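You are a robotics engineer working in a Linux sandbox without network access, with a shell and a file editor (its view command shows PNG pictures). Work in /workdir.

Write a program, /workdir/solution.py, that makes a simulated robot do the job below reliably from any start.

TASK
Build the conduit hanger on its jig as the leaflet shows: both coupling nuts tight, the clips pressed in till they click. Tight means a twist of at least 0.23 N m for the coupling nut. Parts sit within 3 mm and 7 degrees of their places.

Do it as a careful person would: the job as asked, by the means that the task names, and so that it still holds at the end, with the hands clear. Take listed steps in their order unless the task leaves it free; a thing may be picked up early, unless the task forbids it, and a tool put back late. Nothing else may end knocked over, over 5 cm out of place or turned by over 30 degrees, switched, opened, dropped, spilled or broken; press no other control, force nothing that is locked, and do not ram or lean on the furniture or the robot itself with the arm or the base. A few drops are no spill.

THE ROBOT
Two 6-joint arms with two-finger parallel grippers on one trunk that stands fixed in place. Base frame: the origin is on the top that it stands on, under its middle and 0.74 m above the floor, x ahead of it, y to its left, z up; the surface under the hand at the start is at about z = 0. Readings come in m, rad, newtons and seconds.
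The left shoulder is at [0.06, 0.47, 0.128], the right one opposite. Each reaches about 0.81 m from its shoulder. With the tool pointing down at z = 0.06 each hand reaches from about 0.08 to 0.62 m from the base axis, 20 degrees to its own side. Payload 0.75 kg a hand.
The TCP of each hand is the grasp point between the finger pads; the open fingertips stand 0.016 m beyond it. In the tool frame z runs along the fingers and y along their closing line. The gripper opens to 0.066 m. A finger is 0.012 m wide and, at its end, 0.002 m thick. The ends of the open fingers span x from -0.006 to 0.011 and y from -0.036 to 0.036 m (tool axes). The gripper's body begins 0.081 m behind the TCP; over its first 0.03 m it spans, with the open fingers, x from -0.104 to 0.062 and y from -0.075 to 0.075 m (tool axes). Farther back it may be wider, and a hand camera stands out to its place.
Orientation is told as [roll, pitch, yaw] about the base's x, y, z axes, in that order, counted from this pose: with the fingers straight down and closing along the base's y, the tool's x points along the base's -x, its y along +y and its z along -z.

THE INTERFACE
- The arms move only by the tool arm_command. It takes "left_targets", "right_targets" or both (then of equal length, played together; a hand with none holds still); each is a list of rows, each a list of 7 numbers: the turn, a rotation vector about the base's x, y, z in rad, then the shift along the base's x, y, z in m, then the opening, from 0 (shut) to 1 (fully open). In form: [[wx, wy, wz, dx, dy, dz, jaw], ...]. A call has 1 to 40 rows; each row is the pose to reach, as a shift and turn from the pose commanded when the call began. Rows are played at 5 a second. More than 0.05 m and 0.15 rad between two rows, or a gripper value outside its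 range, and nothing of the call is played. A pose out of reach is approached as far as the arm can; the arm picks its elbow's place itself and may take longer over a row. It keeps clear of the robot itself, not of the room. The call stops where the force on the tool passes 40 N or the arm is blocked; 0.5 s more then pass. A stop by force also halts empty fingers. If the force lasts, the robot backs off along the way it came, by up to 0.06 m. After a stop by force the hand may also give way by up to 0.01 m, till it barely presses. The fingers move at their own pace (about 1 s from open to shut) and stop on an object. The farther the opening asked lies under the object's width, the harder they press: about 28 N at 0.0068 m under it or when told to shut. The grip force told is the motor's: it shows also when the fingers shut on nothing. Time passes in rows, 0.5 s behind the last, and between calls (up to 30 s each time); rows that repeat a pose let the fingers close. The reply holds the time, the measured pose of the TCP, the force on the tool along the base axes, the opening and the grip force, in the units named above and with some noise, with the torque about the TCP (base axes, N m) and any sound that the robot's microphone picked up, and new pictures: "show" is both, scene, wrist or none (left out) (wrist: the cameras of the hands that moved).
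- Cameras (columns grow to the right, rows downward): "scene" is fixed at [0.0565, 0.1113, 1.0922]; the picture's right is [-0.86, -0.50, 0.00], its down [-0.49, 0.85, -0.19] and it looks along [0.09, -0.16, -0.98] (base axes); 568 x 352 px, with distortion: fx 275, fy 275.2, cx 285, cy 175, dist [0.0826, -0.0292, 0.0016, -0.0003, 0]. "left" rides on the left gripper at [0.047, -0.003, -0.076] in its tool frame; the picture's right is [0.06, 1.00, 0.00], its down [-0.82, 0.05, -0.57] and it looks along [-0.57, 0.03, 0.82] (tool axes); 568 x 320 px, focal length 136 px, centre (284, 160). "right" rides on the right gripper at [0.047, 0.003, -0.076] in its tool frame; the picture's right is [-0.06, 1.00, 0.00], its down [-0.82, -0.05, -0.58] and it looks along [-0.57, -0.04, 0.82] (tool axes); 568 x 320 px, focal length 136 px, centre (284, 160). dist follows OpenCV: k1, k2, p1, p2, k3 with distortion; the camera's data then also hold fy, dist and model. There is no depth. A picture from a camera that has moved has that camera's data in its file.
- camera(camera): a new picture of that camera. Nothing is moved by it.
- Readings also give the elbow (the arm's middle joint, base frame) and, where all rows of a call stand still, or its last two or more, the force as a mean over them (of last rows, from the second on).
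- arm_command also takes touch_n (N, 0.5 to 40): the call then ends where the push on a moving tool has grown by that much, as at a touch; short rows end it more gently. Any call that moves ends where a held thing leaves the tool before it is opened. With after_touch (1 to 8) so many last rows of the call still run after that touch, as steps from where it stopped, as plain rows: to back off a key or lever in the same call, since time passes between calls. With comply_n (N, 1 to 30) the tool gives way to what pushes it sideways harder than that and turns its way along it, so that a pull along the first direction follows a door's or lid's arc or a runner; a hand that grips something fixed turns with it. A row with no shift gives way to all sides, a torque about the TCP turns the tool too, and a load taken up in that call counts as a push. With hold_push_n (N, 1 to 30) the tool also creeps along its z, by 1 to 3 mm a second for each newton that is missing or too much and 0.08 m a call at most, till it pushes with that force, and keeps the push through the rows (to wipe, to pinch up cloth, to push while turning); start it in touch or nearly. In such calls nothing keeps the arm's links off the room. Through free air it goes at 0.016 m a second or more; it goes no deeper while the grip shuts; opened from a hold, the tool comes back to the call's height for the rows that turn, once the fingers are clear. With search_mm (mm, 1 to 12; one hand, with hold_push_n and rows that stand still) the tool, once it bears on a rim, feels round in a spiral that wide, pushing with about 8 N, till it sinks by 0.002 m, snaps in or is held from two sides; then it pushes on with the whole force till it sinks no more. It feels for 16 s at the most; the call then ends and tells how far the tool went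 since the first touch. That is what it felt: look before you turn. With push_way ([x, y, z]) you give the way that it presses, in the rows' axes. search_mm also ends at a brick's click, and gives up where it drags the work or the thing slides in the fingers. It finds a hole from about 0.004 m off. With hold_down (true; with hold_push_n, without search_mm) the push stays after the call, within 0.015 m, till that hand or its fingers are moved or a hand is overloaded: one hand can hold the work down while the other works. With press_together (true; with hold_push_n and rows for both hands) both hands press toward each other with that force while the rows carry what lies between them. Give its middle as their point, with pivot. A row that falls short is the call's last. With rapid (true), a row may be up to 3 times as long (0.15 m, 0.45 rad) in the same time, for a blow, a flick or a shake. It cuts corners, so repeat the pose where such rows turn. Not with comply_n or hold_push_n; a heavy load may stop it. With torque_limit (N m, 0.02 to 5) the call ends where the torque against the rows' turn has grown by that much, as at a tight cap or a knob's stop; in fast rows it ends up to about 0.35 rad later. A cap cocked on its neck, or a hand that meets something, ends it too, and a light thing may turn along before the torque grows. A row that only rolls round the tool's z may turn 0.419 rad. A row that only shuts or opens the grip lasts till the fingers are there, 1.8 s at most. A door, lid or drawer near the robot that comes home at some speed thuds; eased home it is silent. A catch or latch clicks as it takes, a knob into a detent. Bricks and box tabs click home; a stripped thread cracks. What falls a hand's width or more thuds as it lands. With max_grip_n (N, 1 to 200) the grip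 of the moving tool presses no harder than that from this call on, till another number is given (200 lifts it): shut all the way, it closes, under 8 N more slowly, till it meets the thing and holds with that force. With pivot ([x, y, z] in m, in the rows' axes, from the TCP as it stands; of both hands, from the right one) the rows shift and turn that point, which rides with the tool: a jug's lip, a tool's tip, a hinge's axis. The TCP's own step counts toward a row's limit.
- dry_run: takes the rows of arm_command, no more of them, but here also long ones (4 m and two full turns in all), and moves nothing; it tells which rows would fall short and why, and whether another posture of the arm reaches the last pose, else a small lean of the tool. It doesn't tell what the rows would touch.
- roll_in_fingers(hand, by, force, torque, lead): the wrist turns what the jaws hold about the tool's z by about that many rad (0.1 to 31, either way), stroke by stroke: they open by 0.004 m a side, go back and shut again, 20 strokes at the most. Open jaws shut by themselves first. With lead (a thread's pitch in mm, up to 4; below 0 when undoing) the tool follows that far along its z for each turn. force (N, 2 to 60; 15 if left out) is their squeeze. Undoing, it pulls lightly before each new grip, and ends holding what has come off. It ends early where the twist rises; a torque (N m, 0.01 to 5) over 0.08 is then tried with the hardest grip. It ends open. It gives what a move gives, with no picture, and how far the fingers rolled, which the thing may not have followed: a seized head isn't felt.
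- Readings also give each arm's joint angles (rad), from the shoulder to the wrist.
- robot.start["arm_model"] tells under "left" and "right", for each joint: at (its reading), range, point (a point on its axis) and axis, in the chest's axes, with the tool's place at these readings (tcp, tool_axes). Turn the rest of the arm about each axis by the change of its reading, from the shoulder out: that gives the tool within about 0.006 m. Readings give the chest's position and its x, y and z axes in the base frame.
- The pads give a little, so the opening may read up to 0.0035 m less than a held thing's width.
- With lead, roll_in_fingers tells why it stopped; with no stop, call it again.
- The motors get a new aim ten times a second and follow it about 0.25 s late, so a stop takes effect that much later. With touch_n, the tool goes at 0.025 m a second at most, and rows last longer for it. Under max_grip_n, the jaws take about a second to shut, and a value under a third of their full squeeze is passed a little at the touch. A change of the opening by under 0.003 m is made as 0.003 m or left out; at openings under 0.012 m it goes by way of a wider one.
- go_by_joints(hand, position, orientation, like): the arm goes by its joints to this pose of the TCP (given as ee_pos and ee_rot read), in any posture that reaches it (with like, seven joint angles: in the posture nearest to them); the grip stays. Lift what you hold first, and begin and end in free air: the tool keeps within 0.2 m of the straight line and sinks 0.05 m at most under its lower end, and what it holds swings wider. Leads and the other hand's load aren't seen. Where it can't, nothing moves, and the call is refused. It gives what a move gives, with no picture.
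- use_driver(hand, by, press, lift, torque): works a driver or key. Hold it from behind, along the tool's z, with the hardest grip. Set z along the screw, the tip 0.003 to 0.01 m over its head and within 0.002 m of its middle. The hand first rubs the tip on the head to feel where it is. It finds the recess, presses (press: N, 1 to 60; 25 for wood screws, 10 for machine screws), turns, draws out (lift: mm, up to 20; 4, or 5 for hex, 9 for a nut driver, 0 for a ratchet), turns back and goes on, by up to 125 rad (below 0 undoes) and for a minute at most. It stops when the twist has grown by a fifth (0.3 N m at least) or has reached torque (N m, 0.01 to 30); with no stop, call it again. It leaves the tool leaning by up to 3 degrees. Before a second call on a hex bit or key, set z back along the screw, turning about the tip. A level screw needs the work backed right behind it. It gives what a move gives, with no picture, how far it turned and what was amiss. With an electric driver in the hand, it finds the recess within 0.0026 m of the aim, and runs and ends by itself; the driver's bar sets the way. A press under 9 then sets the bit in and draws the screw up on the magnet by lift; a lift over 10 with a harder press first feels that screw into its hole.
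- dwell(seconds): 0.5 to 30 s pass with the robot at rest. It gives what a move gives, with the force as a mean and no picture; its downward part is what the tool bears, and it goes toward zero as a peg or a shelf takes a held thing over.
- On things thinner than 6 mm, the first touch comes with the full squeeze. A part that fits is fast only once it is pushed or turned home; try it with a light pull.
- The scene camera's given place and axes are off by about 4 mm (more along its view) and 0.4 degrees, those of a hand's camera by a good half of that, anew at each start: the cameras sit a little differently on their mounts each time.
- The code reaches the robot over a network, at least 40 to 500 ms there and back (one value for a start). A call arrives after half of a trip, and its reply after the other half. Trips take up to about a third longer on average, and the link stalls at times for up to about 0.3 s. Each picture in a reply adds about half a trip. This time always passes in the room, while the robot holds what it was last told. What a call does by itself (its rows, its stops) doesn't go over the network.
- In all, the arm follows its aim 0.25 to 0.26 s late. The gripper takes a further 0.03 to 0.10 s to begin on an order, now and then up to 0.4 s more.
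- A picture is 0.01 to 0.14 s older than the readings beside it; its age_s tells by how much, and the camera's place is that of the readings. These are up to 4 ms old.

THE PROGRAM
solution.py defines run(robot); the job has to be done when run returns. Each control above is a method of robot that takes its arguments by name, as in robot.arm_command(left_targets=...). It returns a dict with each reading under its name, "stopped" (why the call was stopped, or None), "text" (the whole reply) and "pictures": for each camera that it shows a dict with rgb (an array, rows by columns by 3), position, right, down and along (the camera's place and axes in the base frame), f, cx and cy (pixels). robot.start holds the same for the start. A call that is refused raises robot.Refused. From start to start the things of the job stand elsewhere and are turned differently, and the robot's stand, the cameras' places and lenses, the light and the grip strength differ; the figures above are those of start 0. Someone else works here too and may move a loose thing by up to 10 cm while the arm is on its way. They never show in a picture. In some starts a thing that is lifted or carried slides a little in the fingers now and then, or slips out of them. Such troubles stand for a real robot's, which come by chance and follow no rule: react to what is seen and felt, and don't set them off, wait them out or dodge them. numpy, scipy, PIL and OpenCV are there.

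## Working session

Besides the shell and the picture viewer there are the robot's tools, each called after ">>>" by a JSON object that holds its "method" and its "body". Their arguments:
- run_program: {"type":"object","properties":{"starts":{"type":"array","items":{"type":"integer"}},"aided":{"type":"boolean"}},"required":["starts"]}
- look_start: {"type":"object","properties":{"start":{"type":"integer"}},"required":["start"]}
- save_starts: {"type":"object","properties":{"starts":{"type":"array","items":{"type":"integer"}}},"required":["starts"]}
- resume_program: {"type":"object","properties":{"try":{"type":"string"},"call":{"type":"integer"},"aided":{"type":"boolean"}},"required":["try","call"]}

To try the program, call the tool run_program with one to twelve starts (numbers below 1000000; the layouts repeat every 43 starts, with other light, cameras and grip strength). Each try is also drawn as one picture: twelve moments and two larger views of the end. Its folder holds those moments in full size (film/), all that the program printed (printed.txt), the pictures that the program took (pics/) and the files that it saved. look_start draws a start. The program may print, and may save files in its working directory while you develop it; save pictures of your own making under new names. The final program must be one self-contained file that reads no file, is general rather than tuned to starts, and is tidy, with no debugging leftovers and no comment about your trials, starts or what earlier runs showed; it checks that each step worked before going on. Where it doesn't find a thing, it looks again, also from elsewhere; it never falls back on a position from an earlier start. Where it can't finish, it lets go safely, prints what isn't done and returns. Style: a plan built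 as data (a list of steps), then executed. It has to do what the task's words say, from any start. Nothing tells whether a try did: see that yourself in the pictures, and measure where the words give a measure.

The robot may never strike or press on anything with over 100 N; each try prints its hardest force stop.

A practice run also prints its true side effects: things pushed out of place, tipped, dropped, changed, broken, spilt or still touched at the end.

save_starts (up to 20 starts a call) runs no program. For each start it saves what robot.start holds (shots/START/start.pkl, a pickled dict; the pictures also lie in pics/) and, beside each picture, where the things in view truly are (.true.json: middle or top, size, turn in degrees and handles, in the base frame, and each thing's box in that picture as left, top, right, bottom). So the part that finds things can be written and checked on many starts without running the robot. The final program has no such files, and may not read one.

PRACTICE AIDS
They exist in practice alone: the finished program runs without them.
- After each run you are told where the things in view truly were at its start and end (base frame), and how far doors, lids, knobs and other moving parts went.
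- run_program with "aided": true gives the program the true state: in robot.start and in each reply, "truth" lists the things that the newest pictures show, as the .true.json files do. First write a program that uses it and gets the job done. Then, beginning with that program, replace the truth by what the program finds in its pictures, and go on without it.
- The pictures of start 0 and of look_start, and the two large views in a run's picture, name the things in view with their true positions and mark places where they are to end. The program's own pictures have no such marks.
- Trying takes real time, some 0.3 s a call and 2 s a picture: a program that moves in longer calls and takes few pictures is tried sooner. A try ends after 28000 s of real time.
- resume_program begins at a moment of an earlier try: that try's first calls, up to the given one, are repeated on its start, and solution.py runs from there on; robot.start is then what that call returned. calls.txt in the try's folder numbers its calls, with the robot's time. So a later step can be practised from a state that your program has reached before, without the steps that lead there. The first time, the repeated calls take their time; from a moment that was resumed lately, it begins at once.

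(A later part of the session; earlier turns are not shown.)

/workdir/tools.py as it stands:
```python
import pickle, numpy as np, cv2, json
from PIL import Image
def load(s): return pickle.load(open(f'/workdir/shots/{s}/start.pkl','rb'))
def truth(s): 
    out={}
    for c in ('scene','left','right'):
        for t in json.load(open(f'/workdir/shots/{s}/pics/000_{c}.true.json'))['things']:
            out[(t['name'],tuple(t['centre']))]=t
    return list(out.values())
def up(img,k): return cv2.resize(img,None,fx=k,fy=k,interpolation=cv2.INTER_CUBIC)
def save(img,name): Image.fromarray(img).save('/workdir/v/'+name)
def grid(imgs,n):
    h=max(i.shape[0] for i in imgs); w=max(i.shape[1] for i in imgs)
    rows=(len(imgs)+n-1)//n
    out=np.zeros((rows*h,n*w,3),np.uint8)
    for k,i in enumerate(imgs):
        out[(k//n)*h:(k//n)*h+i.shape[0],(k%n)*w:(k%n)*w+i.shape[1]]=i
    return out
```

```bash
cd /workdir && cat src/g_looking.py src/h_survey.py
```

```text
# ---------------------------------------------------------------- looking at things

ALONE = np.eye(4)
LEAST_SUPPORT, LEAST_LIKENESS = 0.13, {'far': 0.6, 'close': 0.47}
PARKING = {side: tool_pose([0.27, 0.5 * way, 0.22]) for side, way in SIDE.items()}


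def yaws_of(kind, rest, step):
    """Turns about the upright, this far apart, that make a resting part look different."""
    period = 2 * np.pi / sum((rest @ twin @ inverse(rest))[2, 2] > 0.999 for twin in kind.twins)
    return np.arange(0, period - 0.01, step)


def refit(pictures, part, doubts, bench):
    """A part's pose fitted anew, given doubts about it as for spread_of."""
    solid, (tilt, turn, slide, rise) = part.kind.solid, doubts
    spread = spread_of(min(tilt, 0.15 / solid.radius), min(turn, 0.15 / solid.radius), slide, rise)
    return Fit(pictures, [(solid, ALONE)], part.pose, spread_about(spread, np.eye(3), part.middle, part.pose[:3, 3]),
               bench.items(part))


def patch_for(pictures, solid, place, reach):
    return Patch(pictures, solid.ink, place, 1.2 * solid.radius + reach + 18 * MM, max(MM, solid.radius / 50))


def recognise(pictures, kinds, place, reach, bench, floors):
    """The best of all ways that one of these kinds could rest near a place: (likeness, part).

    The heights that it may rest on are tried in turn while the match is poor; the first is the likeliest.
    """
    solid, results = max((kind.solid for kind in kinds), key=lambda solid: solid.radius), []
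    for index, floor in enumerate(floors):
        if any(abs(floor - tried) < 3 * MM for tried in floors[:index]) or any(likeness > 1.05 for likeness, _ in results):
            continue
        patch = patch_for(pictures, solid, [*place[:2], floor + 12 * MM], reach)
        guesses = [(*patch.match([(kind.solid, ALONE)], frame(rot_z(yaw), [*place[:2], floor]) @ rest, reach), kind)
                   for kind in kinds for rest in kind.rests for yaw in yaws_of(kind, rest, min(20 * DEG, 0.008 / solid.radius))]
        for merit, pose, kind in sorted(guesses, key=lambda guess: -guess[0])[:3]:
            fit = refit(pictures, Part(kind, pose), (0.2, 7, 1.5, 1), bench)
            results.append((merit + fit.support - 0.1 * (index > 0), Part(kind, fit.pose)))
    return max(results, key=lambda result: result[0])


def viewpoints(point):
    """Tool poses from which the hand's camera has a point in its free view, and the camera's offset from it."""
    tools = []
    for yaw, pitch, distance, aside in itertools.product(np.arange(12) * np.pi / 6, np.radians([0, -22, 22, -42, 42]),
                                                         (0.14, 0.18, 0.24, 0.31), (0, -0.5, 0.5)):
        tools.append(tool_pose(point, yaw, pitch) @ shift(0.12 * distance - 0.047, aside * distance, 0.076 - distance))
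    tools = np.array(tools)
    return tools, placed(tools, np.array([[0.047, 0, -0.076]]))[:, 0] - point


class Looker:
    """Both arms and what they know of the table; moves them safely and takes pictures."""

    def __init__(self, robot):
        self.robot, self.bench = robot, Bench()
        self.arms = [Arm(robot, side) for side in SIDE]

    def heed(self, arm, went_through):
        """Raise Trouble if a move was stopped, after easing the arm off, or if it lost the held part."""
        reason = arm.reply['stopped'] or 'a pose was out of reach'
        if not went_through:
            arm.follow(arm.swing(arm.q, lifted(arm, arm.pose, 15 * MM)), rest=1)
            arm.anchor()
            raise Trouble(reason)
        if arm.held and arm.gap < EMPTY_GAP:
            raise Trouble('it slipped out of the fingers')

    def move(self, arm, path, **options):
        self.heed(arm, arm.follow(path, **options))

    def travel(self, arm, goal, **options):
        """Go to a pose by a free way, with the other arm parked."""
        for other in self.arms:
            if other is not arm and length(other.pose[:3, 3] - PARKING[other.side][:3, 3]) > 0.04:
                self.move(other, route(other, Relief(self.bench, other.held), PARKING[other.side]), rest=0)
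        self.move(arm, route(arm, Relief(self.bench, arm.held), goal), **options)

    def view_costs(self, arm, point, earlier, nearest):
        tools, offsets = viewpoints(point)
        distances = np.linalg.norm(offsets, axis=1)
        ways = offsets / distances[:, None]
        costs = posture_cost(arm, tools, FULL_GAP) + 12 * distances + 5 * (distances < nearest) + 3 * (0.85 - ways[:, 2]).clip(0)
        for picture in earlier:
            before = picture.pose[:3, 3] - point
            costs += 9 * (ways @ before / length(before) - 0.75).clip(0)
        some, relief = np.isfinite(costs), Relief(self.bench)
        sights = point + offsets[some, None] * np.linspace(0.25, 1, 8)[:, None]
        costs[some] += (relief.cost(shift(z=-18 * MM) @ tools[some], FULL_GAP) + 3 * (rooms(sights, relief.tight)[0] < 0)
                        + 0.25 * abs(joints_for(tools[some], arm.side) - arm.q).max(1))
        return tools, costs

    def look_at(self, point, earlier=(), arm=None, nearest=0.0):
        """A close picture of a point, from another side than the earlier ones: (arm, picture)."""
        arms = self.arms if arm is None else [arm]
        tools, costs = zip(*(self.view_costs(each, point, earlier, nearest) for each in arms))
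        costs = np.array(costs) + [[0.6 * (length(each.pose[:3, 3] - point) > 0.25)] for each in arms]
        for which, index in zip(*np.unravel_index(np.argsort(costs, None)[:4], costs.shape)):
            if np.isfinite(costs[which, index]):
                arms[which].opening = FULL_GAP
                try:
                    self.travel(arms[which], tools[which][index], rest=2, show='wrist')
                    return arms[which], arms[which].picture()
                except Trouble:
                    continue
        raise Trouble('a place cannot be looked at')

    def two_looks(self, point, arm=None):
        arm, first = self.look_at(point, arm=arm)
        return [first, self.look_at(point, [first], arm)[1]]


# ---------------------------------------------------------------- surveying the table

SURVEY_VIEWS = [(0.22, 0.15, 35), (0.2, 0.15, 12), (0.25, 0.15, 0), (0.33, 0.15, -6), (0.37, 0.15, -22),
                (0.4, 0.42, -22), (0.35, 0.42, -4), (0.25, 0.42, 0), (0.22, 0.38, 18), (0.22, 0.34, 42)]
SURVEY_SHIFTS = [(0, 0, 0.19), (-0.02, -0.09, 0.17), (-0.04, 0.06, 0.22)]
POCKETS = [(POCKET, shift(x)) for x in (-HALF_SPAN, HALF_SPAN)]
SEARCHES = [(['strut'], (300, 41)), (['saddle washer'], (42, 42)), (['square washer'], (38, 38)),
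            (['small clip'], (30, 30)), (['large clip'], (36, 36)), (['bolt', 'coupling nut'], (16, 16))]


def mosaic(pictures, paint, height):
    """Blends one image from each picture onto a level plane over the map, trusting near and steep views most."""
    plane = np.array([[0, CELL, MAP_CORNER[0]], [CELL, 0, MAP_CORNER[1]], [0, 0, height], [0, 0, 1]])
    total, weights = 0, 5.0
    for picture in pictures:
        lens = np.array([[picture.focal, 0, picture.middle[0]], [0, picture.focal, picture.middle[1]], [0, 0, 1]])
        layers = np.dstack([paint(picture) * picture.free, picture.free]).astype(np.float32)
        layers = cv2.warpPerspective(layers, lens @ inverse(picture.pose)[:3] @ plane, MAP_SHAPE[::-1],
                                     flags=cv2.INTER_LINEAR | cv2.WARP_INVERSE_MAP)
        eye, along = picture.pose[:3, 3].astype(np.float32), picture.pose[:3, 2].astype(np.float32)
        x, y, z = PLACES[:, :1, 0] - eye[0], PLACES[:1, :, 1] - eye[1], np.float32(height - eye[2])
        weight = (x * along[0] + y * along[1] + z * along[2] > 0) * z ** 2 / (x ** 2 + y ** 2 + z ** 2) ** 3
        total, weights = total + weight * layers[..., 0], weights + weight * layers[..., 1]
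    return total / weights


def stand_out(image, inner, outer, yaws):
    """For each cell, how much more ink lies within an outline than in a rim around it, and the best yaw for that."""
    half = int(np.linalg.norm(outer, axis=1).max() * MM / CELL) + 1
    merit, turn, spectrum = np.full(MAP_SHAPE, -1.0), np.zeros(MAP_SHAPE), fft.rfft2(np.float32(image))
    for yaw in yaws:
        core, whole = (cv2.fillPoly(np.zeros((2 * half + 1,) * 2, np.float32), [np.int32(
            (outline @ rot_z(yaw)[1::-1, :2].T * MM / CELL + half).round())], 1) for outline in (inner, outer))
        kernel = fft.rfft2(core / core.sum() - (whole - core) / (whole - core).sum(), MAP_SHAPE)
        result = np.roll(fft.irfft2(spectrum * kernel.conj(), MAP_SHAPE), (half, half), (0, 1))
        merit, turn = np.maximum(merit, result), np.where(result > merit, yaw, turn)
    return merit, turn


def locate_jig(pictures, near, reach, yaws):
    """The pose where the jig's two dark pockets match best: (merit, pose)."""
    patch = Patch(pictures, 'dark', [*near[:2], TRAY_FLOOR], reach + 0.18, 4 * MM)
    return max((patch.match(POCKETS, frame(rot_z(yaw), [*near[:2], 0]), reach) for yaw in yaws), key=lambda g: g[0])


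def locate_leaflet(pictures):
    """The leaflet's pose, from the front edge of its white paper."""
    paper, front = mosaic(pictures, lambda picture: picture.ink('metal') / 255, 0), -LEAFLET_DEPTH / 2
    merit, turn = stand_out(paper, rectangle(100, LEAFLET_WIDTH, front + 50), rectangle(130, LEAFLET_WIDTH + 60, front + 35),
                            np.radians(np.arange(-30, 31, 1.5)))
    best = np.unravel_index(np.where(abs(PLACES - [0.6, 0]).max(2) < 0.35, merit, -1).argmax(), MAP_SHAPE)
    note('leaflet %.2f' % merit[best], PLACES[best] * 1e3, turn[best] / DEG)
    if merit[best] < 0.15:
        raise Trouble('the leaflet was not found')
    return frame(rot_z(turn[best]), [*PLACES[best], 0])


def locate_clutter(pictures):
    """A map of where outlines show that something lies, such as a holder or a tool."""
    edges = mosaic(pictures, Picture.edges, 8 * MM)
    busy = (edges > 0.02 + 2 * np.median(edges[abs(PLACES - [0.3, 0]).max(2) < 0.3])).astype(np.uint8)
    busy = cv2.morphologyEx(busy, cv2.MORPH_OPEN, np.ones((2, 2), np.uint8))
    return widened(1 - widened(busy, 16 * MM), 18 * MM) == 0


def inked_places(pictures, kind, size, barred, count):
    """The places where a blot of this kind's ink and about this size stands out most, each with a doubt."""
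    height = kind.floor + 10 * MM
    ink = mosaic(pictures, lambda picture: picture.ink(kind.solid.ink) / 255, height)
    merit, _ = stand_out(ink, rectangle(*size), rectangle(size[0] + 30, size[1] + 30),
                         np.radians(np.arange(0, 180, 180 if size[0] == size[1] else 3)))
    merit[barred | (abs(PLACES - [0.32, 0]) > [0.42, 0.66]).any(2)] = 0
    for _ in range(count):
        peak = np.unravel_index(merit.argmax(), MAP_SHAPE)
        if merit[peak] < 0.1:
            return
        blots = ndimage.label(ink > 0.5 * merit[peak])[0]
        blot = (blots == blots[peak]) & (blots > 0)
        overlong = blot.any() and length(np.ptp(PLACES[blot], axis=0)) > (1.4 * size[0] + 60) * MM
        merit[np.linalg.norm(PLACES - PLACES[peak], axis=2) < (12 + 0.7 * size[0]) * MM] = 0
        merit[blot] /= 2
        yield np.r_[PLACES[peak], height], 0.3 * overlong


def best_views(pictures, place, count=3):
    """The pictures that show a place largest."""
    def size(picture):
        around = place + spread_over((-0.015, 0.015, 3), (-0.015, 0.015, 3), (0, 0, 1))
        return picture.shows(picture.project(around)).mean() / length(picture.pose[:3, 3] - place)
    return sorted(pictures, key=size)[-count:]


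class Surveyor(Looker):
    """Finds the jig, the arms' reading errors, the leaflet and the parts."""

    def sweep(self, arm, moved):
        """Pictures from high over this arm's half of the table."""
        pictures, arm.opening = [], FULL_GAP
        for x, y, pitch in SURVEY_VIEWS:
            try:
                self.travel(arm, tool_pose([x + moved[0], (y + moved[1]) * SIDE[arm.side], moved[2]], 0, pitch * DEG),
                            rest=2, show='wrist')
                pictures.append(arm.picture())
            except Trouble as trouble:
                print('A survey view was left out: %s.' % trouble)
        return pictures

    def sight_jig(self, calibration, arm, pictures):
        """Start or extend the calibration with the pictures that show the whole jig."""
        _, rough = locate_jig(pictures[:5], (0.27, 0), 0.26, np.radians(np.arange(-180, 0, 6)))
        yaws, fits = np.arctan2(rough[1, 0], rough[0, 0]) + np.radians(np.arange(-9, 10, 3)), []
        for picture in pictures[:5]:
            merit, pose = locate_jig([picture], rough[:3, 3], 0.04, yaws)
            fit = Fit([picture], POCKETS, pose, spread_of(2, 1.5, 4, 6))
            note('jig %.2f %.2f %d' % (merit, fit.support, fit.count), end='; ')
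            if merit > 0.35 and fit.support > 0.18 and fit.count > 250:
                fits.append((picture, fit))
        if not fits:
            raise Trouble('the jig was not found')
        calibration = calibration or Calibration(self.arms, rough)
        for picture, fit in fits:
            calibration.add(arm, picture, fit, ALONE)
        return calibration

    def calibration_views(self, arm, count=8):
        """Close views of the pockets in postures as unlike as can be: (tool pose, the pocket's offset on the jig)."""
        views, relief = [], Relief(self.bench)
        for _, offset in POCKETS:
            tools, eyes = viewpoints(carry(self.bench.jig @ offset, [0, 0, TRAY_FLOOR]))
            cost = posture_cost(arm, tools, FULL_GAP) + relief.cost(shift(z=-70 * MM) @ tools, FULL_GAP)
            views += [(tool, offset) for tool in tools[(cost < 1.6) & (np.linalg.norm(eyes, axis=1) < 0.19)]]
        q = np.array([joints_for(tool, arm.side) for tool, _ in views]).reshape(-1, 6)
        chosen, apart = [], np.full(len(q), np.inf)
        for _ in range(min(count, len(q))):
            chosen.append(apart.argmax())
            apart = np.minimum(apart, np.linalg.norm((q - q[chosen[-1]]) * [2, 2, 2, 1, 1.5, 0.6], axis=1))
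        return [views[k] for k in sorted(chosen, key=lambda k: q[k, 5])]

    def calibrate(self, calibration, arm):
        taken = 0
        for tool, offset in self.calibration_views(arm):
            try:
                self.travel(arm, tool, rest=2, show='wrist')
            except Trouble:
                continue
            picture, pose = arm.picture(), calibration.jig @ offset
            fit = Fit([picture], [(solid, inverse(offset) @ place) for solid, place in POCKETS], pose,
                      2 * calibration.expected_spread(arm, picture, pose[:3, 3]))
            note('%.2f' % fit.support, step_to(fit.pose, pose)[3:] * 1e3, end='; ')
            if fit.support > LEAST_SUPPORT:
                calibration.add(arm, picture, fit, offset)
                self.bench.jig, taken = calibration.jig, taken + 1
        note(arm.errors[:6] * 1e3)
        if taken < 3:
            raise Trouble('the %s arm saw too little of the jig' % arm.side)

    def get_bearings(self, moved):
        """Calibrate both arms on the jig and place the leaflet; returns the survey's pictures."""
        def corrected():
            for arm, pictures in sweeps.items():
                for picture in pictures:
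                    picture.pose = arm.camera_at(picture.q, arm.errors)
            self.bench.jig = calibration.jig
            self.bench.stand_leaflet(locate_leaflet(sum(sweeps.values(), [])))
            return sum(sweeps.values(), [])
        sweeps, calibration = {arm: self.sweep(arm, moved) for arm in self.arms}, None
        for arm in self.arms:
            calibration = self.sight_jig(calibration, arm, sweeps[arm])
        corrected()
        for arm in self.arms[::-1]:
            self.calibrate(calibration, arm)
        return corrected()

    def missing(self, name):
        return max(0, STOCK[name] - sum(part.kind.name == name for part in self.bench.parts))

    def spot_parts(self, pictures):
        """Add to the bench those parts, not yet accounted for, that the pictures show."""
        relief = Relief(self.bench)
        for names, size in SEARCHES:
            wanted, kinds = sum(map(self.missing, names)), [KINDS[name] for name in names]
            if not wanted:
                continue
            views = [picture.without(self.bench.known_things(kinds[0].solid.ink)) for picture in pictures]
            finds = []
            for place, doubt in inked_places(views, kinds[0], size, self.bench.misleading, wanted + 3 * len(kinds) - 1):
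                floors = [kinds[0].floor, float(relief.tight[cells(place)])]
                likeness, part = recognise(best_views(views, place), kinds, place, 12 * MM, self.bench, floors)
                finds.append((likeness - doubt, part))
                note(' spot', part.kind.name, '%.2f %.2f' % (likeness, doubt), part.middle * 1e3)
            for likeness, part in sorted(finds, key=lambda find: -find[0]):
                apart = all(length(part.middle - other.middle) > 14 * MM for other in self.bench.parts)
                if likeness > LEAST_LIKENESS['far'] and apart and self.missing(part.kind.name):
                    self.bench.parts.append(part)

    def survey(self):
        for arm in self.arms:
            arm.anchor()
        for moved in SURVEY_SHIFTS:
            try:
                pictures = self.get_bearings(moved)
                break
            except Trouble as trouble:
                print('Surveying again: %s.' % trouble)
        else:
            raise Trouble('the work place could not be made out')
        self.spot_parts(pictures)
        self.bench.clutter = locate_clutter([picture.without(self.bench.known_things()) for picture in pictures])
        note(pictures=pictures, looker=self)

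    def look_around(self, place):
        """Look for missing parts from three sides of a place."""
        arm, pictures = None, []
        for _ in range(3):
            arm, picture = self.look_at(place, pictures, arm, nearest=0.23)
            pictures.append(picture)
        self.spot_parts(pictures)

    def search(self, name):
        """Look for a missing part all over the table."""
        for moved in SURVEY_SHIFTS[::-1]:
            self.spot_parts([picture for arm in self.arms for picture in self.sweep(arm, moved)])
            if any(part.kind.name == name and not part.fitted for part in self.bench.parts):
                return
            self.bench.misleading[:] = False
        raise Trouble('no %s can be found' % name)
```

```bash
cd /workdir && cat src/i_handling.py src/j_fitting.py
```

```text
# ---------------------------------------------------------------- picking up and putting down

FIRM_GRASP = np.diag(np.r_[np.array([0.7, 2, 0.7]) * DEG, np.array([1.3, 0.4, 1.3]) * MM] ** 2)
SLIPPED_GRASP = np.diag(np.r_[np.array([2.5, 10, 5]) * DEG, np.array([4, 0.6, 4]) * MM] ** 2)
PADS = np.array([PAD_MIDDLE, 0, TIP - 5 * MM])
FLOORS = [0.0, 8 * MM, 16 * MM]


def soundest(fits):
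    """Of fits with ever wider doubts, the first, unless a later one is clearly better."""
    margin = 0.9 / np.sqrt(fits[0].count + 10)
    return fits[np.argmax([fit.support - margin * index ** 0.3 for index, fit in enumerate(fits)])]


def look_alikes(kind):
    names = next(names for names, _ in SEARCHES if kind.name in names)
    return [kind] + [KINDS[name] for name in names if name != kind.name]


def resting_place(arm, bench):
    """A pose on the bare table in which this arm can leave the part as it holds it now."""
    kind, relief = arm.held.kind, Relief(bench, arm.held)
    poses = np.array([frame(turn, [*spot, 0]) @ rest @ twin for spot in bench.free_spots(relief)
                      for turn in turns_about_z(12) for rest in kind.rests[:2] for twin in kind.twins])
    tools = poses @ inverse(arm.grasp)
    covered = relief.doubtful[cells(placed(poses, kind.skin))].max(1) > 0
    costs = (posture_cost(arm, tools, arm.gap) + posture_cost(arm, shift(z=0.03) @ tools, arm.gap) + 3 * tools[:, 2, 2]
             + relief.cost(shift(z=5 * MM) @ tools, arm.gap + SPARE_GAP).clip(0, 9) + 20 * covered
             + 3 * np.linalg.norm(tools[:, :3, 3] - arm.pose[:3, 3], axis=1))
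    return poses[costs.argmin()]


class Handler(Surveyor):
    """Studies loose parts, picks them up and puts them down."""

    def identify(self, pictures, part):
        """What close pictures show at a part's last known place: (likeness, part)."""
        bench, place = self.bench, part.middle
        views = [picture.without(bench.known_things(part.kind.solid.ink)) for picture in pictures]
        floors = [max(0.0, part.bottom), *FLOORS, float(Relief(bench).tight[cells(place)])]
        likeness, found = recognise(views, look_alikes(part.kind), place, 14 * MM, bench, floors)
        fits = [refit(pictures, found, (0.3, 3, 1, 1.5), bench)]
        for _ in range(2):
            fits.append(refit(pictures, Part(found.kind, soundest(fits).pose), (9, 5, 1.5, 2.5), bench))
        note(' study', found.kind.name, 'rest', found.kind.rest_of(found.pose), '%.2f' % likeness, np.array([f.support * 100 for f in fits]), step_to(soundest(fits).pose, found.pose) * 1e3, Part(found.kind, soundest(fits).pose).middle * 1e3, (found.middle - place) * 1e3)
        return likeness + soundest(fits).support - fits[0].support, Part(found.kind, soundest(fits).pose)

    def study(self, part):
        """Pin a loose part down from two close looks; if it is not there, look for it."""
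        bench, name, place = self.bench, part.kind.name, part.middle
        pictures = self.two_looks(place)
        bench.parts.remove(part)
        likeness, found = self.identify(pictures, part)
        if likeness > LEAST_LIKENESS['close']:
            if not self.missing(found.kind.name):
                bench.parts = [other for other in bench.parts if other.kind is not found.kind or other.fitted]
            part.kind, part.studied = found.kind, True
            part.rest_at(found.pose)
            bench.parts.append(part)
            note(tell=part)
        else:
            bench.misleading |= np.linalg.norm(PLACES - place[:2], axis=2) < 12 * MM
        if part.kind.name != name or not part.studied:
            self.look_around(place)
            raise Trouble('no %s lies where one was seen' % name)

    def go_straight(self, arm, goal, pace=12 * MM, **options):
        self.move(arm, arm.line(goal, pace=pace), **options)

    def approach(self, arm, goal, away, **options):
        """Draw back a little and come to a pose again, so that the joints' friction always acts the same way."""
        back = shift(*away * 7 * MM) @ goal
        self.move(arm, arm.line(back, pace=8 * MM) + arm.line(goal, back, pace=4 * MM), **options)

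    def headroom(self, part, pose):
        """How far above a pose a part clears everything beneath it."""
        skin = carry(pose, part.kind.skin)
        return max(0.0, Relief(self.bench, part).wide[cells(skin)].max() - skin[:, 2].min())

    def take(self, part, transfer):
        """Grip a part and lift it; a grip that does not work out is shunned from then on."""
        arm, tool = transfer.arm, transfer.source @ inverse(transfer.grasp)
        arm.opening, part.pose = min(FULL_GAP, transfer.width + SPARE_GAP), transfer.source
        arm.shunned.append(tool)
        part.studied = False
        self.travel(arm, tool @ shift(z=-BACK_OFF), show='wrist')
        fit = refit([arm.picture()], part, (0.3, 3, 2.5, 0.8), self.bench)
        note(' take', arm.side, 'pitch %.0f w %.0f' % (np.degrees(np.arcsin(-tool[2, 0])), transfer.width * 1e3), 'final' * int(transfer.final), '%.2f %d' % (fit.support, fit.count), step_to(fit.pose, part.pose)[2:] * 1e3, end=' ')
        if fit.support < LEAST_SUPPORT * (2 if part.kind.long else 1):
            raise Trouble('the %s has moved' % part.kind.name)
        part.rest_at(fit.pose)
        tool = part.pose @ inverse(transfer.grasp)
        self.go_straight(arm, tool, touch_n=14)
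        for allowed in np.array([1.4, 1.7, 2, 2.5]) * MM:
            if length(step_to(tool, arm.pose)[3:]) > allowed:
                note('a%.1f' % (length(step_to(tool, arm.pose)[3:]) * 1e3), end=' ')
                self.approach(arm, tool, -tool[:3, 2], touch_n=14)
        short = step_to(tool, arm.pose)[3:] @ tool[:3, :3]
        note('short', short * 1e3, 'push %.0f' % arm.push, end=' ')
        if length(short) < 4 * MM:
            arm.set_jaws(0)
        note('gap %.1f' % (arm.gap * 1e3), 'N %.0f' % arm.reply[arm.side + '_gripper_force'])
        if not (EMPTY_GAP if transfer.skewed else transfer.width - 4.5 * MM) < arm.gap < transfer.width + 2.5 * MM:
            self.back_off(arm, transfer.width)
            raise Trouble('the fingers did not close well on the %s' % part.kind.name)
        arm.shunned.pop()
        arm.held = part
        arm.grasp = arm.first_grasp = shift(*short * [1, 0, 1]) @ transfer.grasp
        self.go_straight(arm, shift(z=max(20 * MM, self.headroom(part, part.pose) + 5 * MM)) @ arm.pose, rest=1)

    def see_held(self, arm, picture):
        """Find how the held part sits between the fingers; it may have slid."""
        solid, others, fits = arm.held.kind.solid, self.bench.items(arm.held), []
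        view = picture.without([item for item in others if item[0].ink == solid.ink and item[0].radius < 0.1])
        for grasp, doubt in ((arm.first_grasp, FIRM_GRASP), (arm.grasp, FIRM_GRASP), (arm.grasp, SLIPPED_GRASP)):
            pose = arm.pose @ grasp
            spread = spread_about(doubt, arm.pose[:3, :3], carry(arm.pose, PADS), pose[:3, 3])
            fits.append(Fit([view], [(solid, ALONE)], pose, spread, others))
        fit = soundest(fits)
        note('  held %.2f %.2f %.2f #%d %d' % (*[f.support for f in fits], fits.index(fit), fit.count), step_to(inverse(arm.pose) @ fit.pose, arm.first_grasp) * 1e3, end=' ')
        if fit.support > LEAST_SUPPORT:
            arm.grasp = inverse(arm.pose) @ fit.pose
        return fit.support > LEAST_SUPPORT

    def hover(self, arm, pose, tolerance=0.6 * MM):
        """Bring the held part to a pose from above, again and again till it comes to rest near enough."""
        for attempt in range(10):
            self.approach(arm, pose @ inverse(arm.grasp), UP)
            miss = step_to(pose, arm.pose @ arm.grasp)
            aside = length(miss[3:5]) + 0.6 * min(arm.held.kind.reach, HALF_SPAN) * abs(miss[2])
            note('h%.1f' % (1e3 * aside), end=' ')
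            if aside < tolerance + 0.1 * MM * attempt and abs(miss[5]) < 2.5 * MM:
                break

    def lower(self, arm, pose, firmness=6.0, deepest=6 * MM):
        """Feel the held part down toward a pose; returns how far above that it came to bear."""
        def height():
            return (arm.pose @ arm.grasp)[2, 3] - pose[2, 3]
        free, first = arm.push, height()
        aimed = first
        while aimed > -deepest and arm.push - free < firmness:
            step = 7 * MM if 10 * MM < aimed < first - 11 * MM else 2.5 * MM
            self.heed(arm, arm.sink(step))
            aimed -= step
        note('lower %.1f aimed %.1f push %.0f>%.0f' % (height() * 1e3, aimed * 1e3, free, arm.push), step_to(arm.pose @ arm.grasp, pose)[2:5] * 1e3)
        return height()

    def back_off(self, arm, width):
        """Open the fingers around something this wide and draw them away."""
        arm.relax()
        arm.set_jaws(width + SPARE_GAP)
        self.go_straight(arm, arm.pose @ shift(z=-BACK_OFF), show='wrist', learn=False)

    def let_go(self, arm, pose):
        """Release the held part at a pose, and take a picture of it."""
        arm.held.pose, arm.held = pose, None
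        self.back_off(arm, arm.gap)
        return arm.picture()

    def put_down(self, arm, pose):
        part = arm.held
        self.travel(arm, shift(z=20 * MM) @ pose @ inverse(arm.grasp), show='wrist')
        seen = self.see_held(arm, arm.picture())
        self.hover(arm, shift(z=(5 if seen else 20) * MM) @ pose, 3 * MM)
        self.lower(arm, pose, 5.0, (3 if seen else 15) * MM)
        picture = self.let_go(arm, pose)
        fit = refit([picture], part, (0.3, 4, 2, 0.5), self.bench)
        note('  left %.2f' % fit.support, step_to(fit.pose, pose)[2:] * 1e3)
        part.studied = fit.support > 0.3
        part.rest_at(fit.pose if part.studied else pose)
        note(tell=part)

    def fetch(self, part, goals, aside=False):
        """Regrip a part till a hand holds it as its place needs, or just move it aside; returns the last transfer."""
        for _ in range(5):
            if not part.studied:
                self.study(part)
            transfer = next_transfer(self.arms, self.bench, part, goals, aside)
            self.take(part, transfer)
            if not transfer.final:
                self.put_down(transfer.arm, transfer.target)
            if transfer.final or aside:
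                return transfer
        raise Trouble('the %s did not come to lie as planned' % part.kind.name)

    def empty_hands(self):
        """Set down what a hand still holds, and look for what has slipped out of it."""
        for arm in self.arms:
            if arm.held and arm.gap > EMPTY_GAP:
                self.put_down(arm, resting_place(arm, self.bench))
            elif arm.held:
                self.bench.parts.remove(arm.held)
                arm.held = None
                self.look_around(arm.pose[:3, 3] * [1, 1, 0])


# ---------------------------------------------------------------- fitting the parts

FLAT, NUT_WIDTH = np.pi / 3, 17 * MM
RUN_DOWN = (25.0, 63.0)
TIGHT, TWIST_AIM = 0.23, 0.36
HARDEST_PRESS = 35.0


def dithered(pose, kind, attempt):
    """Poses that spiral out from this one, and turn a little to and fro."""
    angle, radius = 2.4 * attempt, 0.6 * MM * np.sqrt(attempt)
    turn = (0, 1, -1)[attempt % 3] * 0.7 * MM / kind.reach
    return nudged(pose, np.r_[0, 0, turn, radius * np.cos(angle), radius * np.sin(angle), 0])


def in_place(kind, pose, goal):
    """Whether a part's pose is as good as its goal."""
    misses = np.array([step_to(pose @ twin, goal) for twin in kind.twins])
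    return ((np.linalg.norm(misses[:, 3:5], axis=1) < 3.5 * MM) & (abs(misses[:, 5]) < 3 * MM)
            & (np.linalg.norm(misses[:, :3], axis=1) < min(7 * DEG, 3 * MM / kind.reach))).any()


def yaw_of(tool):
    return np.arctan2(-tool[1, 0], -tool[0, 0])


class Fitter(Handler):
    """Brings a held part to its seat on the jig and fastens it there."""

    def sight_seat(self, arm, target, doubt):
        """Where a picture shows the held part's seat, going by what is on the jig near it."""
        bench, part, picture = self.bench, arm.held, arm.picture()
        if not self.see_held(arm, picture):
            raise Trouble('the %s sits oddly in the fingers' % part.kind.name)
        near, others = [], [(part.kind.solid, arm.pose @ arm.grasp)]
        for solid, pose in bench.pockets() + bench.fitted():
            if length((pose - target)[:2, 3]) < max(solid.radius, part.kind.reach):
                near.append((solid, inverse(target) @ pose))
            else:
                others.append((solid, pose))
        spread = posture_spread(picture, target[:3, 3]) * doubt * (3 if part.kind.long else 1)
        fit = Fit([picture], near, target, spread, others)
        note('seat %.2f %d' % (fit.support, fit.count), step_to(fit.pose, target)[2:] * 1e3)
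        return fit.pose if fit.support > LEAST_SUPPORT else target

    def seat(self, arm, target, entry):
        """Lower the held part to a pose, trying round about where it catches; returns that pose as seen."""
        part = arm.held
        self.travel(arm, shift(z=max(self.headroom(part, target), entry) + 12 * MM) @ target @ inverse(arm.grasp), show='wrist')
        seen = self.sight_seat(arm, target, 3)
        for attempt in range(10):
            self.go_straight(arm, shift(z=entry + 6 * MM) @ seen @ inverse(arm.grasp), 6 * MM, show='wrist')
            seen = self.sight_seat(arm, target, 3 + attempt)
            if part.kind.threaded and not self.in_line(arm):
                raise Trouble('the nut is not in line with the wrist')
            aimed = dithered(seen, part.kind, attempt)
            self.hover(arm, shift(z=entry + 3 * MM) @ aimed)
            height = self.lower(arm, aimed, 6 + 0.5 * attempt)
            if height < -4.5 * MM:
                raise Trouble('the %s met nothing at its seat' % part.kind.name)
            if height < 3.5 * MM:
                return seen
        raise Trouble('the %s would not go in' % part.kind.name)

    def sits(self, part, pictures):
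        """Whether pictures show a part at the pose that it is meant to have."""
        fits = [refit(pictures, part, doubts, self.bench) for doubts in ((0.5, 2, 1, 0.7), (4, 5, 2.5, 3))]
        fit = soundest(fits)
        note('  sits %.2f %.2f %d' % (fits[0].support, fits[1].support, fit.count), step_to(fit.pose, part.pose) * 1e3)
        return fit.support > 1.5 * LEAST_SUPPORT and in_place(part.kind, fit.pose, part.pose)

    def press_home(self, arm):
        """Push the held clip down ever harder till it clicks; returns whether it did."""
        for _ in range(16):
            if arm.clicked or length(arm.reply[arm.side + '_wrist_force']) > HARDEST_PRESS:
                break
            moved = arm.sink(2 * MM)
            note('%.0f' % arm.push, end=' ')
            self.heed(arm, moved or arm.clicked)
        note('click' * arm.clicked)
        return arm.clicked

    def roll_range(self, arm, place):
        """The widest span of the wrist's roll that is free with the fingers down over a place."""
        tool, rolls = tool_pose(place), np.linspace(-2.65, 2.65, 54)
        tools = np.array([tool @ frame(rot_z(roll - arm.joints(tool)[5])) for roll in rolls])
        free = np.isfinite(posture_cost(arm, tools, 30 * MM) + Relief(self.bench, arm.held).cost(tools, 30 * MM))
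        runs = ndimage.label(free)[0]
        span = rolls[runs == np.bincount(runs, free).argmax()]
        if not free.any() or np.ptp(span) < 2 * FLAT:
            raise Trouble('the wrist has no room to turn the nut')
        return span[0], span[-1]

    @staticmethod
    def in_line(arm):
        middle = carry(arm.grasp, arm.held.kind.solid.centre)
        return length(middle[:2]) < 2.8 * MM and length(arm.grasp[:2, 2]) < 5 * DEG

    def regrip_nut(self, arm, seat, roll, flats=None, offset=0.0):
        """Let go of the nut and grip it anew on its flats, with the wrist's roll near a reading.

        The flats are given as a yaw of the tool that suits them. With an offset the nut lies deeper in the pads.
        """
        flats = yaw_of(arm.pose) if flats is None else flats
        flats -= FLAT * np.trunc((roll - arm.q[5]) / FLAT + 0.1 * np.sign(roll - arm.q[5]))
        tool = tool_pose(seat[:3, 3] + UP * NUT_GRIP, flats) @ shift(-offset)
        nut = frame(rot_z(flats - np.pi / 2), seat[:3, 3])
        arm.grasp = inverse(tool) @ nut
        arm.relax()
        arm.set_jaws(30 * MM)
        for _ in range(3):
            try:
                if not arm.anchored:
                    self.go_straight(arm, shift(z=30 * MM) @ arm.pose, learn=False)
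                    arm.anchor()
                self.heed(arm, arm.roll(arm.joints(tool)[5] - arm.q[5], 0.39))
                self.hover(arm, nut, (0.7 if offset else 1.2) * MM)
                break
            except Trouble as trouble:
                print('Taking hold of the nut again: %s.' % trouble)
        arm.set_jaws(0)
        note('g%.1f' % (arm.gap * 1e3), end=' ')
        if abs(arm.gap - NUT_WIDTH) > 3.5 * MM:
            raise Trouble('the nut came off the bolt')

    def turn_nut(self, arm, seat, span, angle):
        """Turn the held nut stroke by stroke by an angle, or till it resists: (how far it went, its running twist)."""
        first, last = span if angle > 0 else span[::-1]
        turned, twists = 0.0, []
        while True:
            before = arm.q[5]
            stroke = min(angle - turned, FLAT * np.trunc((last - before) / FLAT + 0.1 * np.sign(angle)), key=abs)
            free = arm.roll(stroke, 0.3, torque_limit=0.15 if angle > 0 else 0.5)
            turned += arm.q[5] - before
            note('[%.1f %.2f %.0f]' % (turned, arm.twist, arm.push), end=' ')
            if not free or abs(angle - turned) < 0.1:
                return turned, np.median(twists or [0.05])
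            twists.append(arm.twist)
            self.regrip_nut(arm, seat, first)
            self.heed(arm, arm.sink(1.5 * MM))

    def twist_nut(self, arm, aim):
        """Twist the held nut in small steps up to a torque or till the fingers give: (torque borne, its flats)."""
        twists, narrowest, flats = [0.0], arm.gap, yaw_of(arm.pose)
        while len(twists) < 40 and min(twists[-2:]) < aim and arm.gap < narrowest + 0.9 * MM and arm.roll(0.035, 0.1):
            twists.append(arm.twist)
            if arm.gap < narrowest + 0.2 * MM:
                narrowest, flats = min(narrowest, arm.gap), yaw_of(arm.pose) + 0.06
            note('%.2f/%.1f' % (arm.twist, arm.gap * 1e3), end=' ')
        note()
        return np.convolve(twists, [0.5, 0.5]).max(), flats

    def screw_tight(self, arm, seat, span):
        """Run the held nut down the bolt and tighten it; returns the twist that it bore."""
        turned, friction = self.turn_nut(arm, seat, span, RUN_DOWN[1])
        note()
        if not RUN_DOWN[0] < turned < RUN_DOWN[1] - 0.2:
            self.regrip_nut(arm, seat, span[1])
            self.turn_nut(arm, seat, span, -turned - 2 * np.pi)
            self.go_straight(arm, shift(z=25 * MM) @ arm.pose)
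            raise Trouble('the nut did not run down its thread')
        twists, flats = [], None
        for offset in np.array([2.5, 3.2, 1.8, 2.5, 3.2, 1.2]) * MM:
            self.regrip_nut(arm, seat, span[0] + 0.4 * np.ptp(span), flats, offset)
            twist, flats = self.twist_nut(arm, friction + TWIST_AIM)
            twists.append(twist - friction)
            if max(twists) > TIGHT + 0.11 - 0.02 * len(twists):
                break
        return max(twists)
```

```bash
cd /workdir && cat src/k_job.py; cat mk.py; cat dev.py; cat summ.py
```

```text
# ---------------------------------------------------------------- the job

# A step names a part and its seat, in mm: the place along the jig, the height, how far short of that the lowering
# ends, and how far above there the part first meets its neighbours. Last comes the method that fits it.
Step = collections.namedtuple('Step', 'part along height short entry method')

PLAN = [
    Step('bolt', -125, 18.0, 0.0, 6.4, 'lay'),
    Step('bolt', 125, 18.0, 0.0, 6.4, 'lay'),
    Step('square washer', -125, 24.4, 2.7, 39.0, 'lay'),
    Step('square washer', 125, 24.4, 2.7, 39.0, 'lay'),
    Step('strut', 0, 30.4, 0.0, 16.6, 'lay'),
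    Step('saddle washer', -125, 40.8, 0.0, 14.6, 'lay'),
    Step('saddle washer', 125, 40.8, 0.0, 14.6, 'lay'),
    Step('coupling nut', -125, 56.8, 8.2, 1.0, 'screw'),
    Step('coupling nut', 125, 56.8, 8.2, 1.0, 'screw'),
    Step('small clip', -75, 43.4, 0.5, 7.5, 'press'),
    Step('large clip', -25, 43.4, 0.5, 7.5, 'press'),
    Step('large clip', 25, 43.4, 0.5, 7.5, 'press'),
    Step('small clip', 75, 43.4, 0.5, 7.5, 'press'),
]
MOST_TRIES = 11


def describe(step):
    return 'the %s at %+d mm' % (step.part, step.along)


class Builder(Fitter):
    """Works through the plan, and tries a step again where it did not work."""

    def __init__(self, robot):
        super().__init__(robot)
        self.done, self.doubts = {}, []

    def goal(self, step):
        return self.bench.jig @ shift(step.along * MM, 0, step.height * MM)

    def goals(self, step):
        """The poses to which a step's part may be lowered; a nut may come at any turn."""
        turns = (0, 20, 40) if KINDS[step.part].threaded else (0,)
        return [self.goal(step) @ frame(rot_z(turn * DEG), UP * step.short * MM) for turn in turns]

    def loose(self, name=None):
        return [part for part in self.bench.parts if not part.fitted and name in (None, part.kind.name)]

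    def move_aside(self, part):
        self.fetch(part, self.goals(next(step for step in PLAN if step.part == part.kind.name)), aside=True)

    def grip_cost(self, part, others):
        """How hard a part is to pick up among these others."""
        bench = copy.copy(self.bench)
        bench.parts = others
        return first_grips(self.arms, part, Relief(bench, part)).costs.min()

    def make_room(self):
        """Move those parts aside that the growing hanger would keep the hands from."""
        for part in self.loose():
            last = max(index for index, step in enumerate(PLAN) if step.part == part.kind.name)
            hanger = [Part(KINDS[step.part], self.goal(step)) for step in PLAN[:last]]
            note(part.kind.name[:3], '%.1f %.1f' % (self.grip_cost(part, self.bench.parts), self.grip_cost(part, hanger)), end='; ')
            if part in self.bench.parts and self.grip_cost(part, hanger) > self.grip_cost(part, self.bench.parts) + 3:
                try:
                    self.move_aside(part)
                except Trouble as trouble:
                    print('A %s was not moved aside: %s.' % (part.kind.name, trouble))
                    self.empty_hands()

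    def choose(self, step):
        """The loose part to use for a step, closely studied."""
        if not self.loose(step.part):
            self.search(step.part)
        part = min(self.loose(step.part), key=lambda part: length(part.middle - self.goal(step)[:3, 3]) + 0.1 * part.tries)
        part.tries += 1
        if not part.studied:
            self.study(part)
        return part

    def unblock(self, part):
        """If a loose neighbour keeps the hands from a part, move it aside."""
        if np.isinf(self.grip_cost(part, self.bench.parts)):
            for other in self.loose():
                if np.isfinite(self.grip_cost(part, [each for each in self.bench.parts if each is not other])):
                    self.move_aside(other)
                    return

    def inspect(self):
        """Look at the uppermost parts that lie unfastened on the jig, and undo the steps of any that are displaced."""
        for step, part in list(self.done.items()):
            covered = any(later.height > step.height and abs(later.along - step.along) * MM < max(part.kind.reach, other.kind.reach)
                          for later, other in self.done.items())
            if step.method == 'lay' and not covered and not self.sits(part, self.two_looks(part.middle)):
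                print('Displaced: %s.' % describe(step))
                part.fitted = part.studied = False
                del self.done[step]

    def lay(self, arm, step, target):
        return shift(z=-step.short * MM) @ self.seat(arm, target, step.entry * MM)

    def screw(self, arm, step, target):
        span = self.roll_range(arm, target[:3, 3] + UP * NUT_GRIP)
        turn = arm.joints(target @ inverse(arm.grasp))[5] - span[0]
        seat = self.lay(arm, step, nudged(target, np.r_[0, 0, turn, 0, 0, 0]))
        twist = self.screw_tight(arm, seat, span)
        print('The twist on %s came to %.2f N m.' % (describe(step), twist))
        if twist < TIGHT:
            self.doubts.append('%s may not be tight' % describe(step))
        return frame(rot_z(yaw_of(arm.pose) - np.pi / 2), seat[:3, 3])

    def press(self, arm, step, target):
        arm.clicked = False
        seat = self.lay(arm, step, target)
        if not self.press_home(arm):
            arm.relax()
            self.go_straight(arm, shift(z=20 * MM) @ arm.pose, learn=False)
            raise Trouble('it did not click')
        return seat

    def fit(self, part, step):
        """Fetch a part, fit it, let go and check how it sits."""
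        self.unblock(part)
        transfer = self.fetch(part, self.goals(step))
        arm = transfer.arm
        picture = self.let_go(arm, getattr(self, step.method)(arm, step, transfer.target))
        if not arm.anchored:
            arm.anchor()
        note(tell=part)
        if step.method == 'lay' and not (self.sits(part, [picture]) or self.sits(part, self.two_looks(part.middle))):
            raise Trouble('it does not sit in its place')

    def carry_out(self, step):
        part, goal = self.choose(step), self.goal(step)
        if step.method != 'lay' or not in_place(part.kind, part.pose, goal):
            self.fit(part, step)
        part.pose = frame(rot_z(yaw_of(part.pose)), goal[:3, 3]) if part.kind.threaded else goal
        part.fitted, self.done[step] = True, part

    def build(self):
        self.survey()
        self.make_room()
        tries = collections.Counter()
        while len(self.done) < len(PLAN):
            step = next(step for step in PLAN if step not in self.done)
            note(step=step, builder=self)
            tries[step] += 1
            if tries[step] > MOST_TRIES:
                raise Trouble('%s did not work out' % describe(step))
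            try:
                self.empty_hands()
                if tries[step] % 3 == 0:
                    self.inspect()
                else:
                    self.carry_out(step)
            except (Trouble, ValueError) as trouble:
                note(trace=trouble)
                print('Trouble with %s: %s.' % (describe(step), trouble))

    def withdraw(self):
        """Leave the hands empty and clear of the work."""
        for arm in self.arms:
            try:
                if arm.held and arm.gap > EMPTY_GAP:
                    self.put_down(arm, resting_place(arm, self.bench))
                self.travel(arm, PARKING[arm.side])
            except Trouble as trouble:
                print('The %s arm could not withdraw: %s.' % (arm.side, trouble))


def run(robot):
    builder = Builder(robot)
    try:
        builder.build()
    except Trouble as trouble:
        print('Giving up: %s.' % trouble)
    builder.withdraw()
    left = [describe(step) for step in PLAN if step not in builder.done] + builder.doubts
    print('Not done: %s.' % '; '.join(left) if left else 'The hanger is built.')
"""mk.py [run call] [last=N]  builds the dev solution (optionally resuming from a saved state); mk.py final builds the clean one"""
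import sys,glob,zlib,base64,re
a=[x for x in sys.argv[1:] if '=' not in x]; o=dict(x.split('=') for x in sys.argv[1:] if '=' in x)
s=''.join(open(f).read() for f in sorted(glob.glob('/workdir/src/*.py')))
if a==['final']:
    s=''.join(l for l in s.splitlines(True) if not l.strip().startswith('note('))
else:
    s+=open('/workdir/note.py').read()
    if a: s+="import zlib,base64; _G['call']=%d; _G['state']=zlib.decompress(base64.b64decode(%r))\n"%(int(a[1]),base64.b64encode(zlib.compress(open('/workdir/runs/%s/state%s.pkl'%tuple(a),'rb').read())))
    if 'last' in o: s+="_G['last']=%s\n"%o['last']
    if 'extra' in o: s+=open(o['extra']).read()
    s+=open('/workdir/rec.py').read()
open(o.get('out','/workdir/solution.py'),'w').write(s); compile(s,'solution.py','exec'); print(len(s.splitlines()),'lines')
import sys,glob,pickle,os
os.environ.setdefault('OMP_NUM_THREADS','1'); os.environ.setdefault('OPENBLAS_NUM_THREADS','1')
for f in sorted(glob.glob('/workdir/src/*.py')): exec(compile(open(f).read(),f,'exec'))
from tools import save,grid,up,truth,load
np.set_printoptions(linewidth=200,suppress=True,precision=2)
def overlay(p,items,k=3,roi=None,gamma=1,others=()):
    im=cv2.resize((255*(p.rgb/255.)**gamma).astype(np.uint8),None,fx=k,fy=k,interpolation=cv2.INTER_CUBIC); b=inverse(p.pose); sc=[(s,b@T) for s,T in items]; al=[]
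    for it in sc:
        pts,n,sd=visible_edges(p,it,sc+[(s,b@T) for s,T in others],1.5); al.append(p.pixels(pts))
        for u,s in zip(al[-1],sd): cv2.circle(im,tuple(np.round(((u+.5)*k-.5)*16).astype(int)),12,(255,0,0) if s else (255,0,255),-1,cv2.LINE_AA,4)
    if roi is not None and np.isscalar(roi):
        c=p.project(carry(items[0][1],items[0][0].centre)); x=int(np.clip(c[0]-roi/2,0,568-roi)); y=int(np.clip(c[1]-roi/2,0,320-roi)); roi=(x,y,x+roi,y+roi)
    if roi is not None: im=im[roi[1]*k:roi[3]*k,roi[0]*k:roi[2]*k]
    return im
def at(x,y,z,yaw): return frame(rot_z(yaw*DEG),[x,y,z])
def records(path):
    f=open(path if path.endswith('.pkl') else f'/workdir/runs/{path}/log.pkl','rb')
    while True:
        try: n,k,r=pickle.load(f)
        except EOFError: return
        for p in r['pictures'].values(): p['rgb']=cv2.imdecode(p['rgb'],1)
        yield n,k,r
class Replay:
    class Refused(Exception): pass
    def __init__(s,path): s.it=records(path); s.start=next(s.it)[2]; s.n=0
    def __getattr__(s,name):
        def call(**k):
            try: n,k0,r=next(s.it)
            except StopIteration: raise SystemExit('log ends')
            s.n+=1; s.last=r
            if n!=name: raise SystemExit(f'replay differs at {s.n}: {n} {name}')
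            if 'refused' in r: raise s.Refused(r['refused'])
            return r
        return call
def note(*a,pictures=None,looker=None,**k):
    if pictures is None and VERBOSE: print(*a,**k)
VERBOSE=True
def survey_of(run):
    L,jig,leaf=pickle.load(open(f'/workdir/runs/{run}/survey.pkl','rb')); out=[]
    for d in L:
        p=Picture.__new__(Picture); p.__dict__=dict(d,rgb=cv2.imdecode(d['rgb'],1),free=np.unpackbits(d['free']).reshape(320,568)>0,inks={}); out.append(p)
    return out,jig,leaf
def solid_named(n): return POCKET if n=='pocket' else SOLIDS[n]
class Fits:
    def __init__(s,run): s.f,s.p=pickle.load(open(f'/workdir/runs/{run}/fits.pkl','rb')); s.c={}
    def pic(s,i,pose=None):
        if i not in s.c:
            d=s.p[i]; s.c[i]=Picture({**d['shot'],'rgb':cv2.imdecode(d['shot']['rgb'],1)},d['q'],d['tool'],d['mount'],d['gap'])
        p=copy.copy(s.c[i])
        if pose is not None: p.pose=pose
        return p
    def sel(s,caller,name=None,lo=0,hi=1e9): return [f for f in s.f if caller in f['stack'] and (name is None or f['members'][0][0]==name) and lo<=f['call']<=hi]
    def args(s,f): return [s.pic(*x) for x in f['pics']],[(solid_named(n),T) for n,T in f['members']],f['guess'],f['spread'],[(solid_named(n),T) for n,T in f['others']]
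    def show(s,f,k=4,roi=110,pose=None,which=0,plain=False):
        ps,m,g,sp,o=s.args(f); pose=f['pose'] if pose is None else pose
        if plain: 
            p=ps[which]; c=p.project(carry(pose@m[0][1],m[0][0].centre)); x=int(np.clip(c[0]-roi/2,0,568-roi)); y=int(np.clip(c[1]-roi/2,0,320-roi))
            return cv2.resize(p.rgb[y:y+roi,x:x+roi],None,fx=k,fy=k,interpolation=cv2.INTER_CUBIC)
        im=np.ascontiguousarray(overlay(ps[which],[(a,pose@b) for a,b in m],k,roi,others=o)); cv2.putText(im,'%d %.2f'%(f['call'],f['support']),(3,14),0,0.5,(255,255,0),1); return im
"""summ.py RUN...: compact view of runs"""
import sys,re,glob,os
def text(d):
    f=d+'/notes.txt'; return open(f if os.path.exists(f) else d+'/printed.txt').read()
for pat in sys.argv[1:]:
  for d in sorted(glob.glob('/workdir/runs/%s*'%pat),key=lambda d:int(d.split('start')[1])):
    t=text(d); parts=re.split(r'\n== step ',t); out=[]; extra=[]
    for p in parts[1:]:
        k,call=p.split()[0],re.search(r'call (\d+)',p).group(1)
        takes=''.join(m[0][0].upper() for m in re.findall(r' take (left|right)( )',p)); pecks=len(re.findall(r'seat \d',p))-1
        st=[float(x) for x in re.findall(r' study [a-z ]+ rest \d (-?[\d.]+)',p)]
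        s='%s:%s'%(k,takes)+('x%d'%pecks if pecks>1 else '')+('(s%.2f)'%min(st) if st and min(st)<.8 else '')
        m=re.search(r'\[([\d.]+) -?0\.\d\d \S+\] *\n',p); tw=re.search(r'came to ([\d.]+)',p)
        if tw: s+='[%s %s]'%(m and m.group(1),tw.group(1))
        out.append(s)
        for l in p.split('\n'):
            for m in re.findall(r'\{#\d+ (?!heard: snap|stopped in row \d+ \(\w+ hand\): the torque)[^}]*\}',l): extra.append('   %s@%s %s'%(k,call,m[:130]))
            m=re.search(r'(Trouble with[^:]*:|Giving|Not done|Traceback|could not).*',l)
            if m: extra.append('   %s@%s %s'%(k,call,re.sub(r'Trouble with[^:]*: ','T ',m.group(0))[:130]))
    N=re.findall(r' N (\d+)',t); pre=[l[:150] for l in parts[0].split('\n') if re.search(r'left out|again|aside|Giving|Traceback|\{#',l)]
    print(os.path.basename(d),'BUILT' if 'hanger is built' in t else 'FAILED','N',sorted(N)[len(N)//2] if N else '',re.findall(r'end call.*',t),'aside%d'%parts[0].count(' take ')); print('  ',' '.join(out)); 
    for l in pre+extra: print(l)
```

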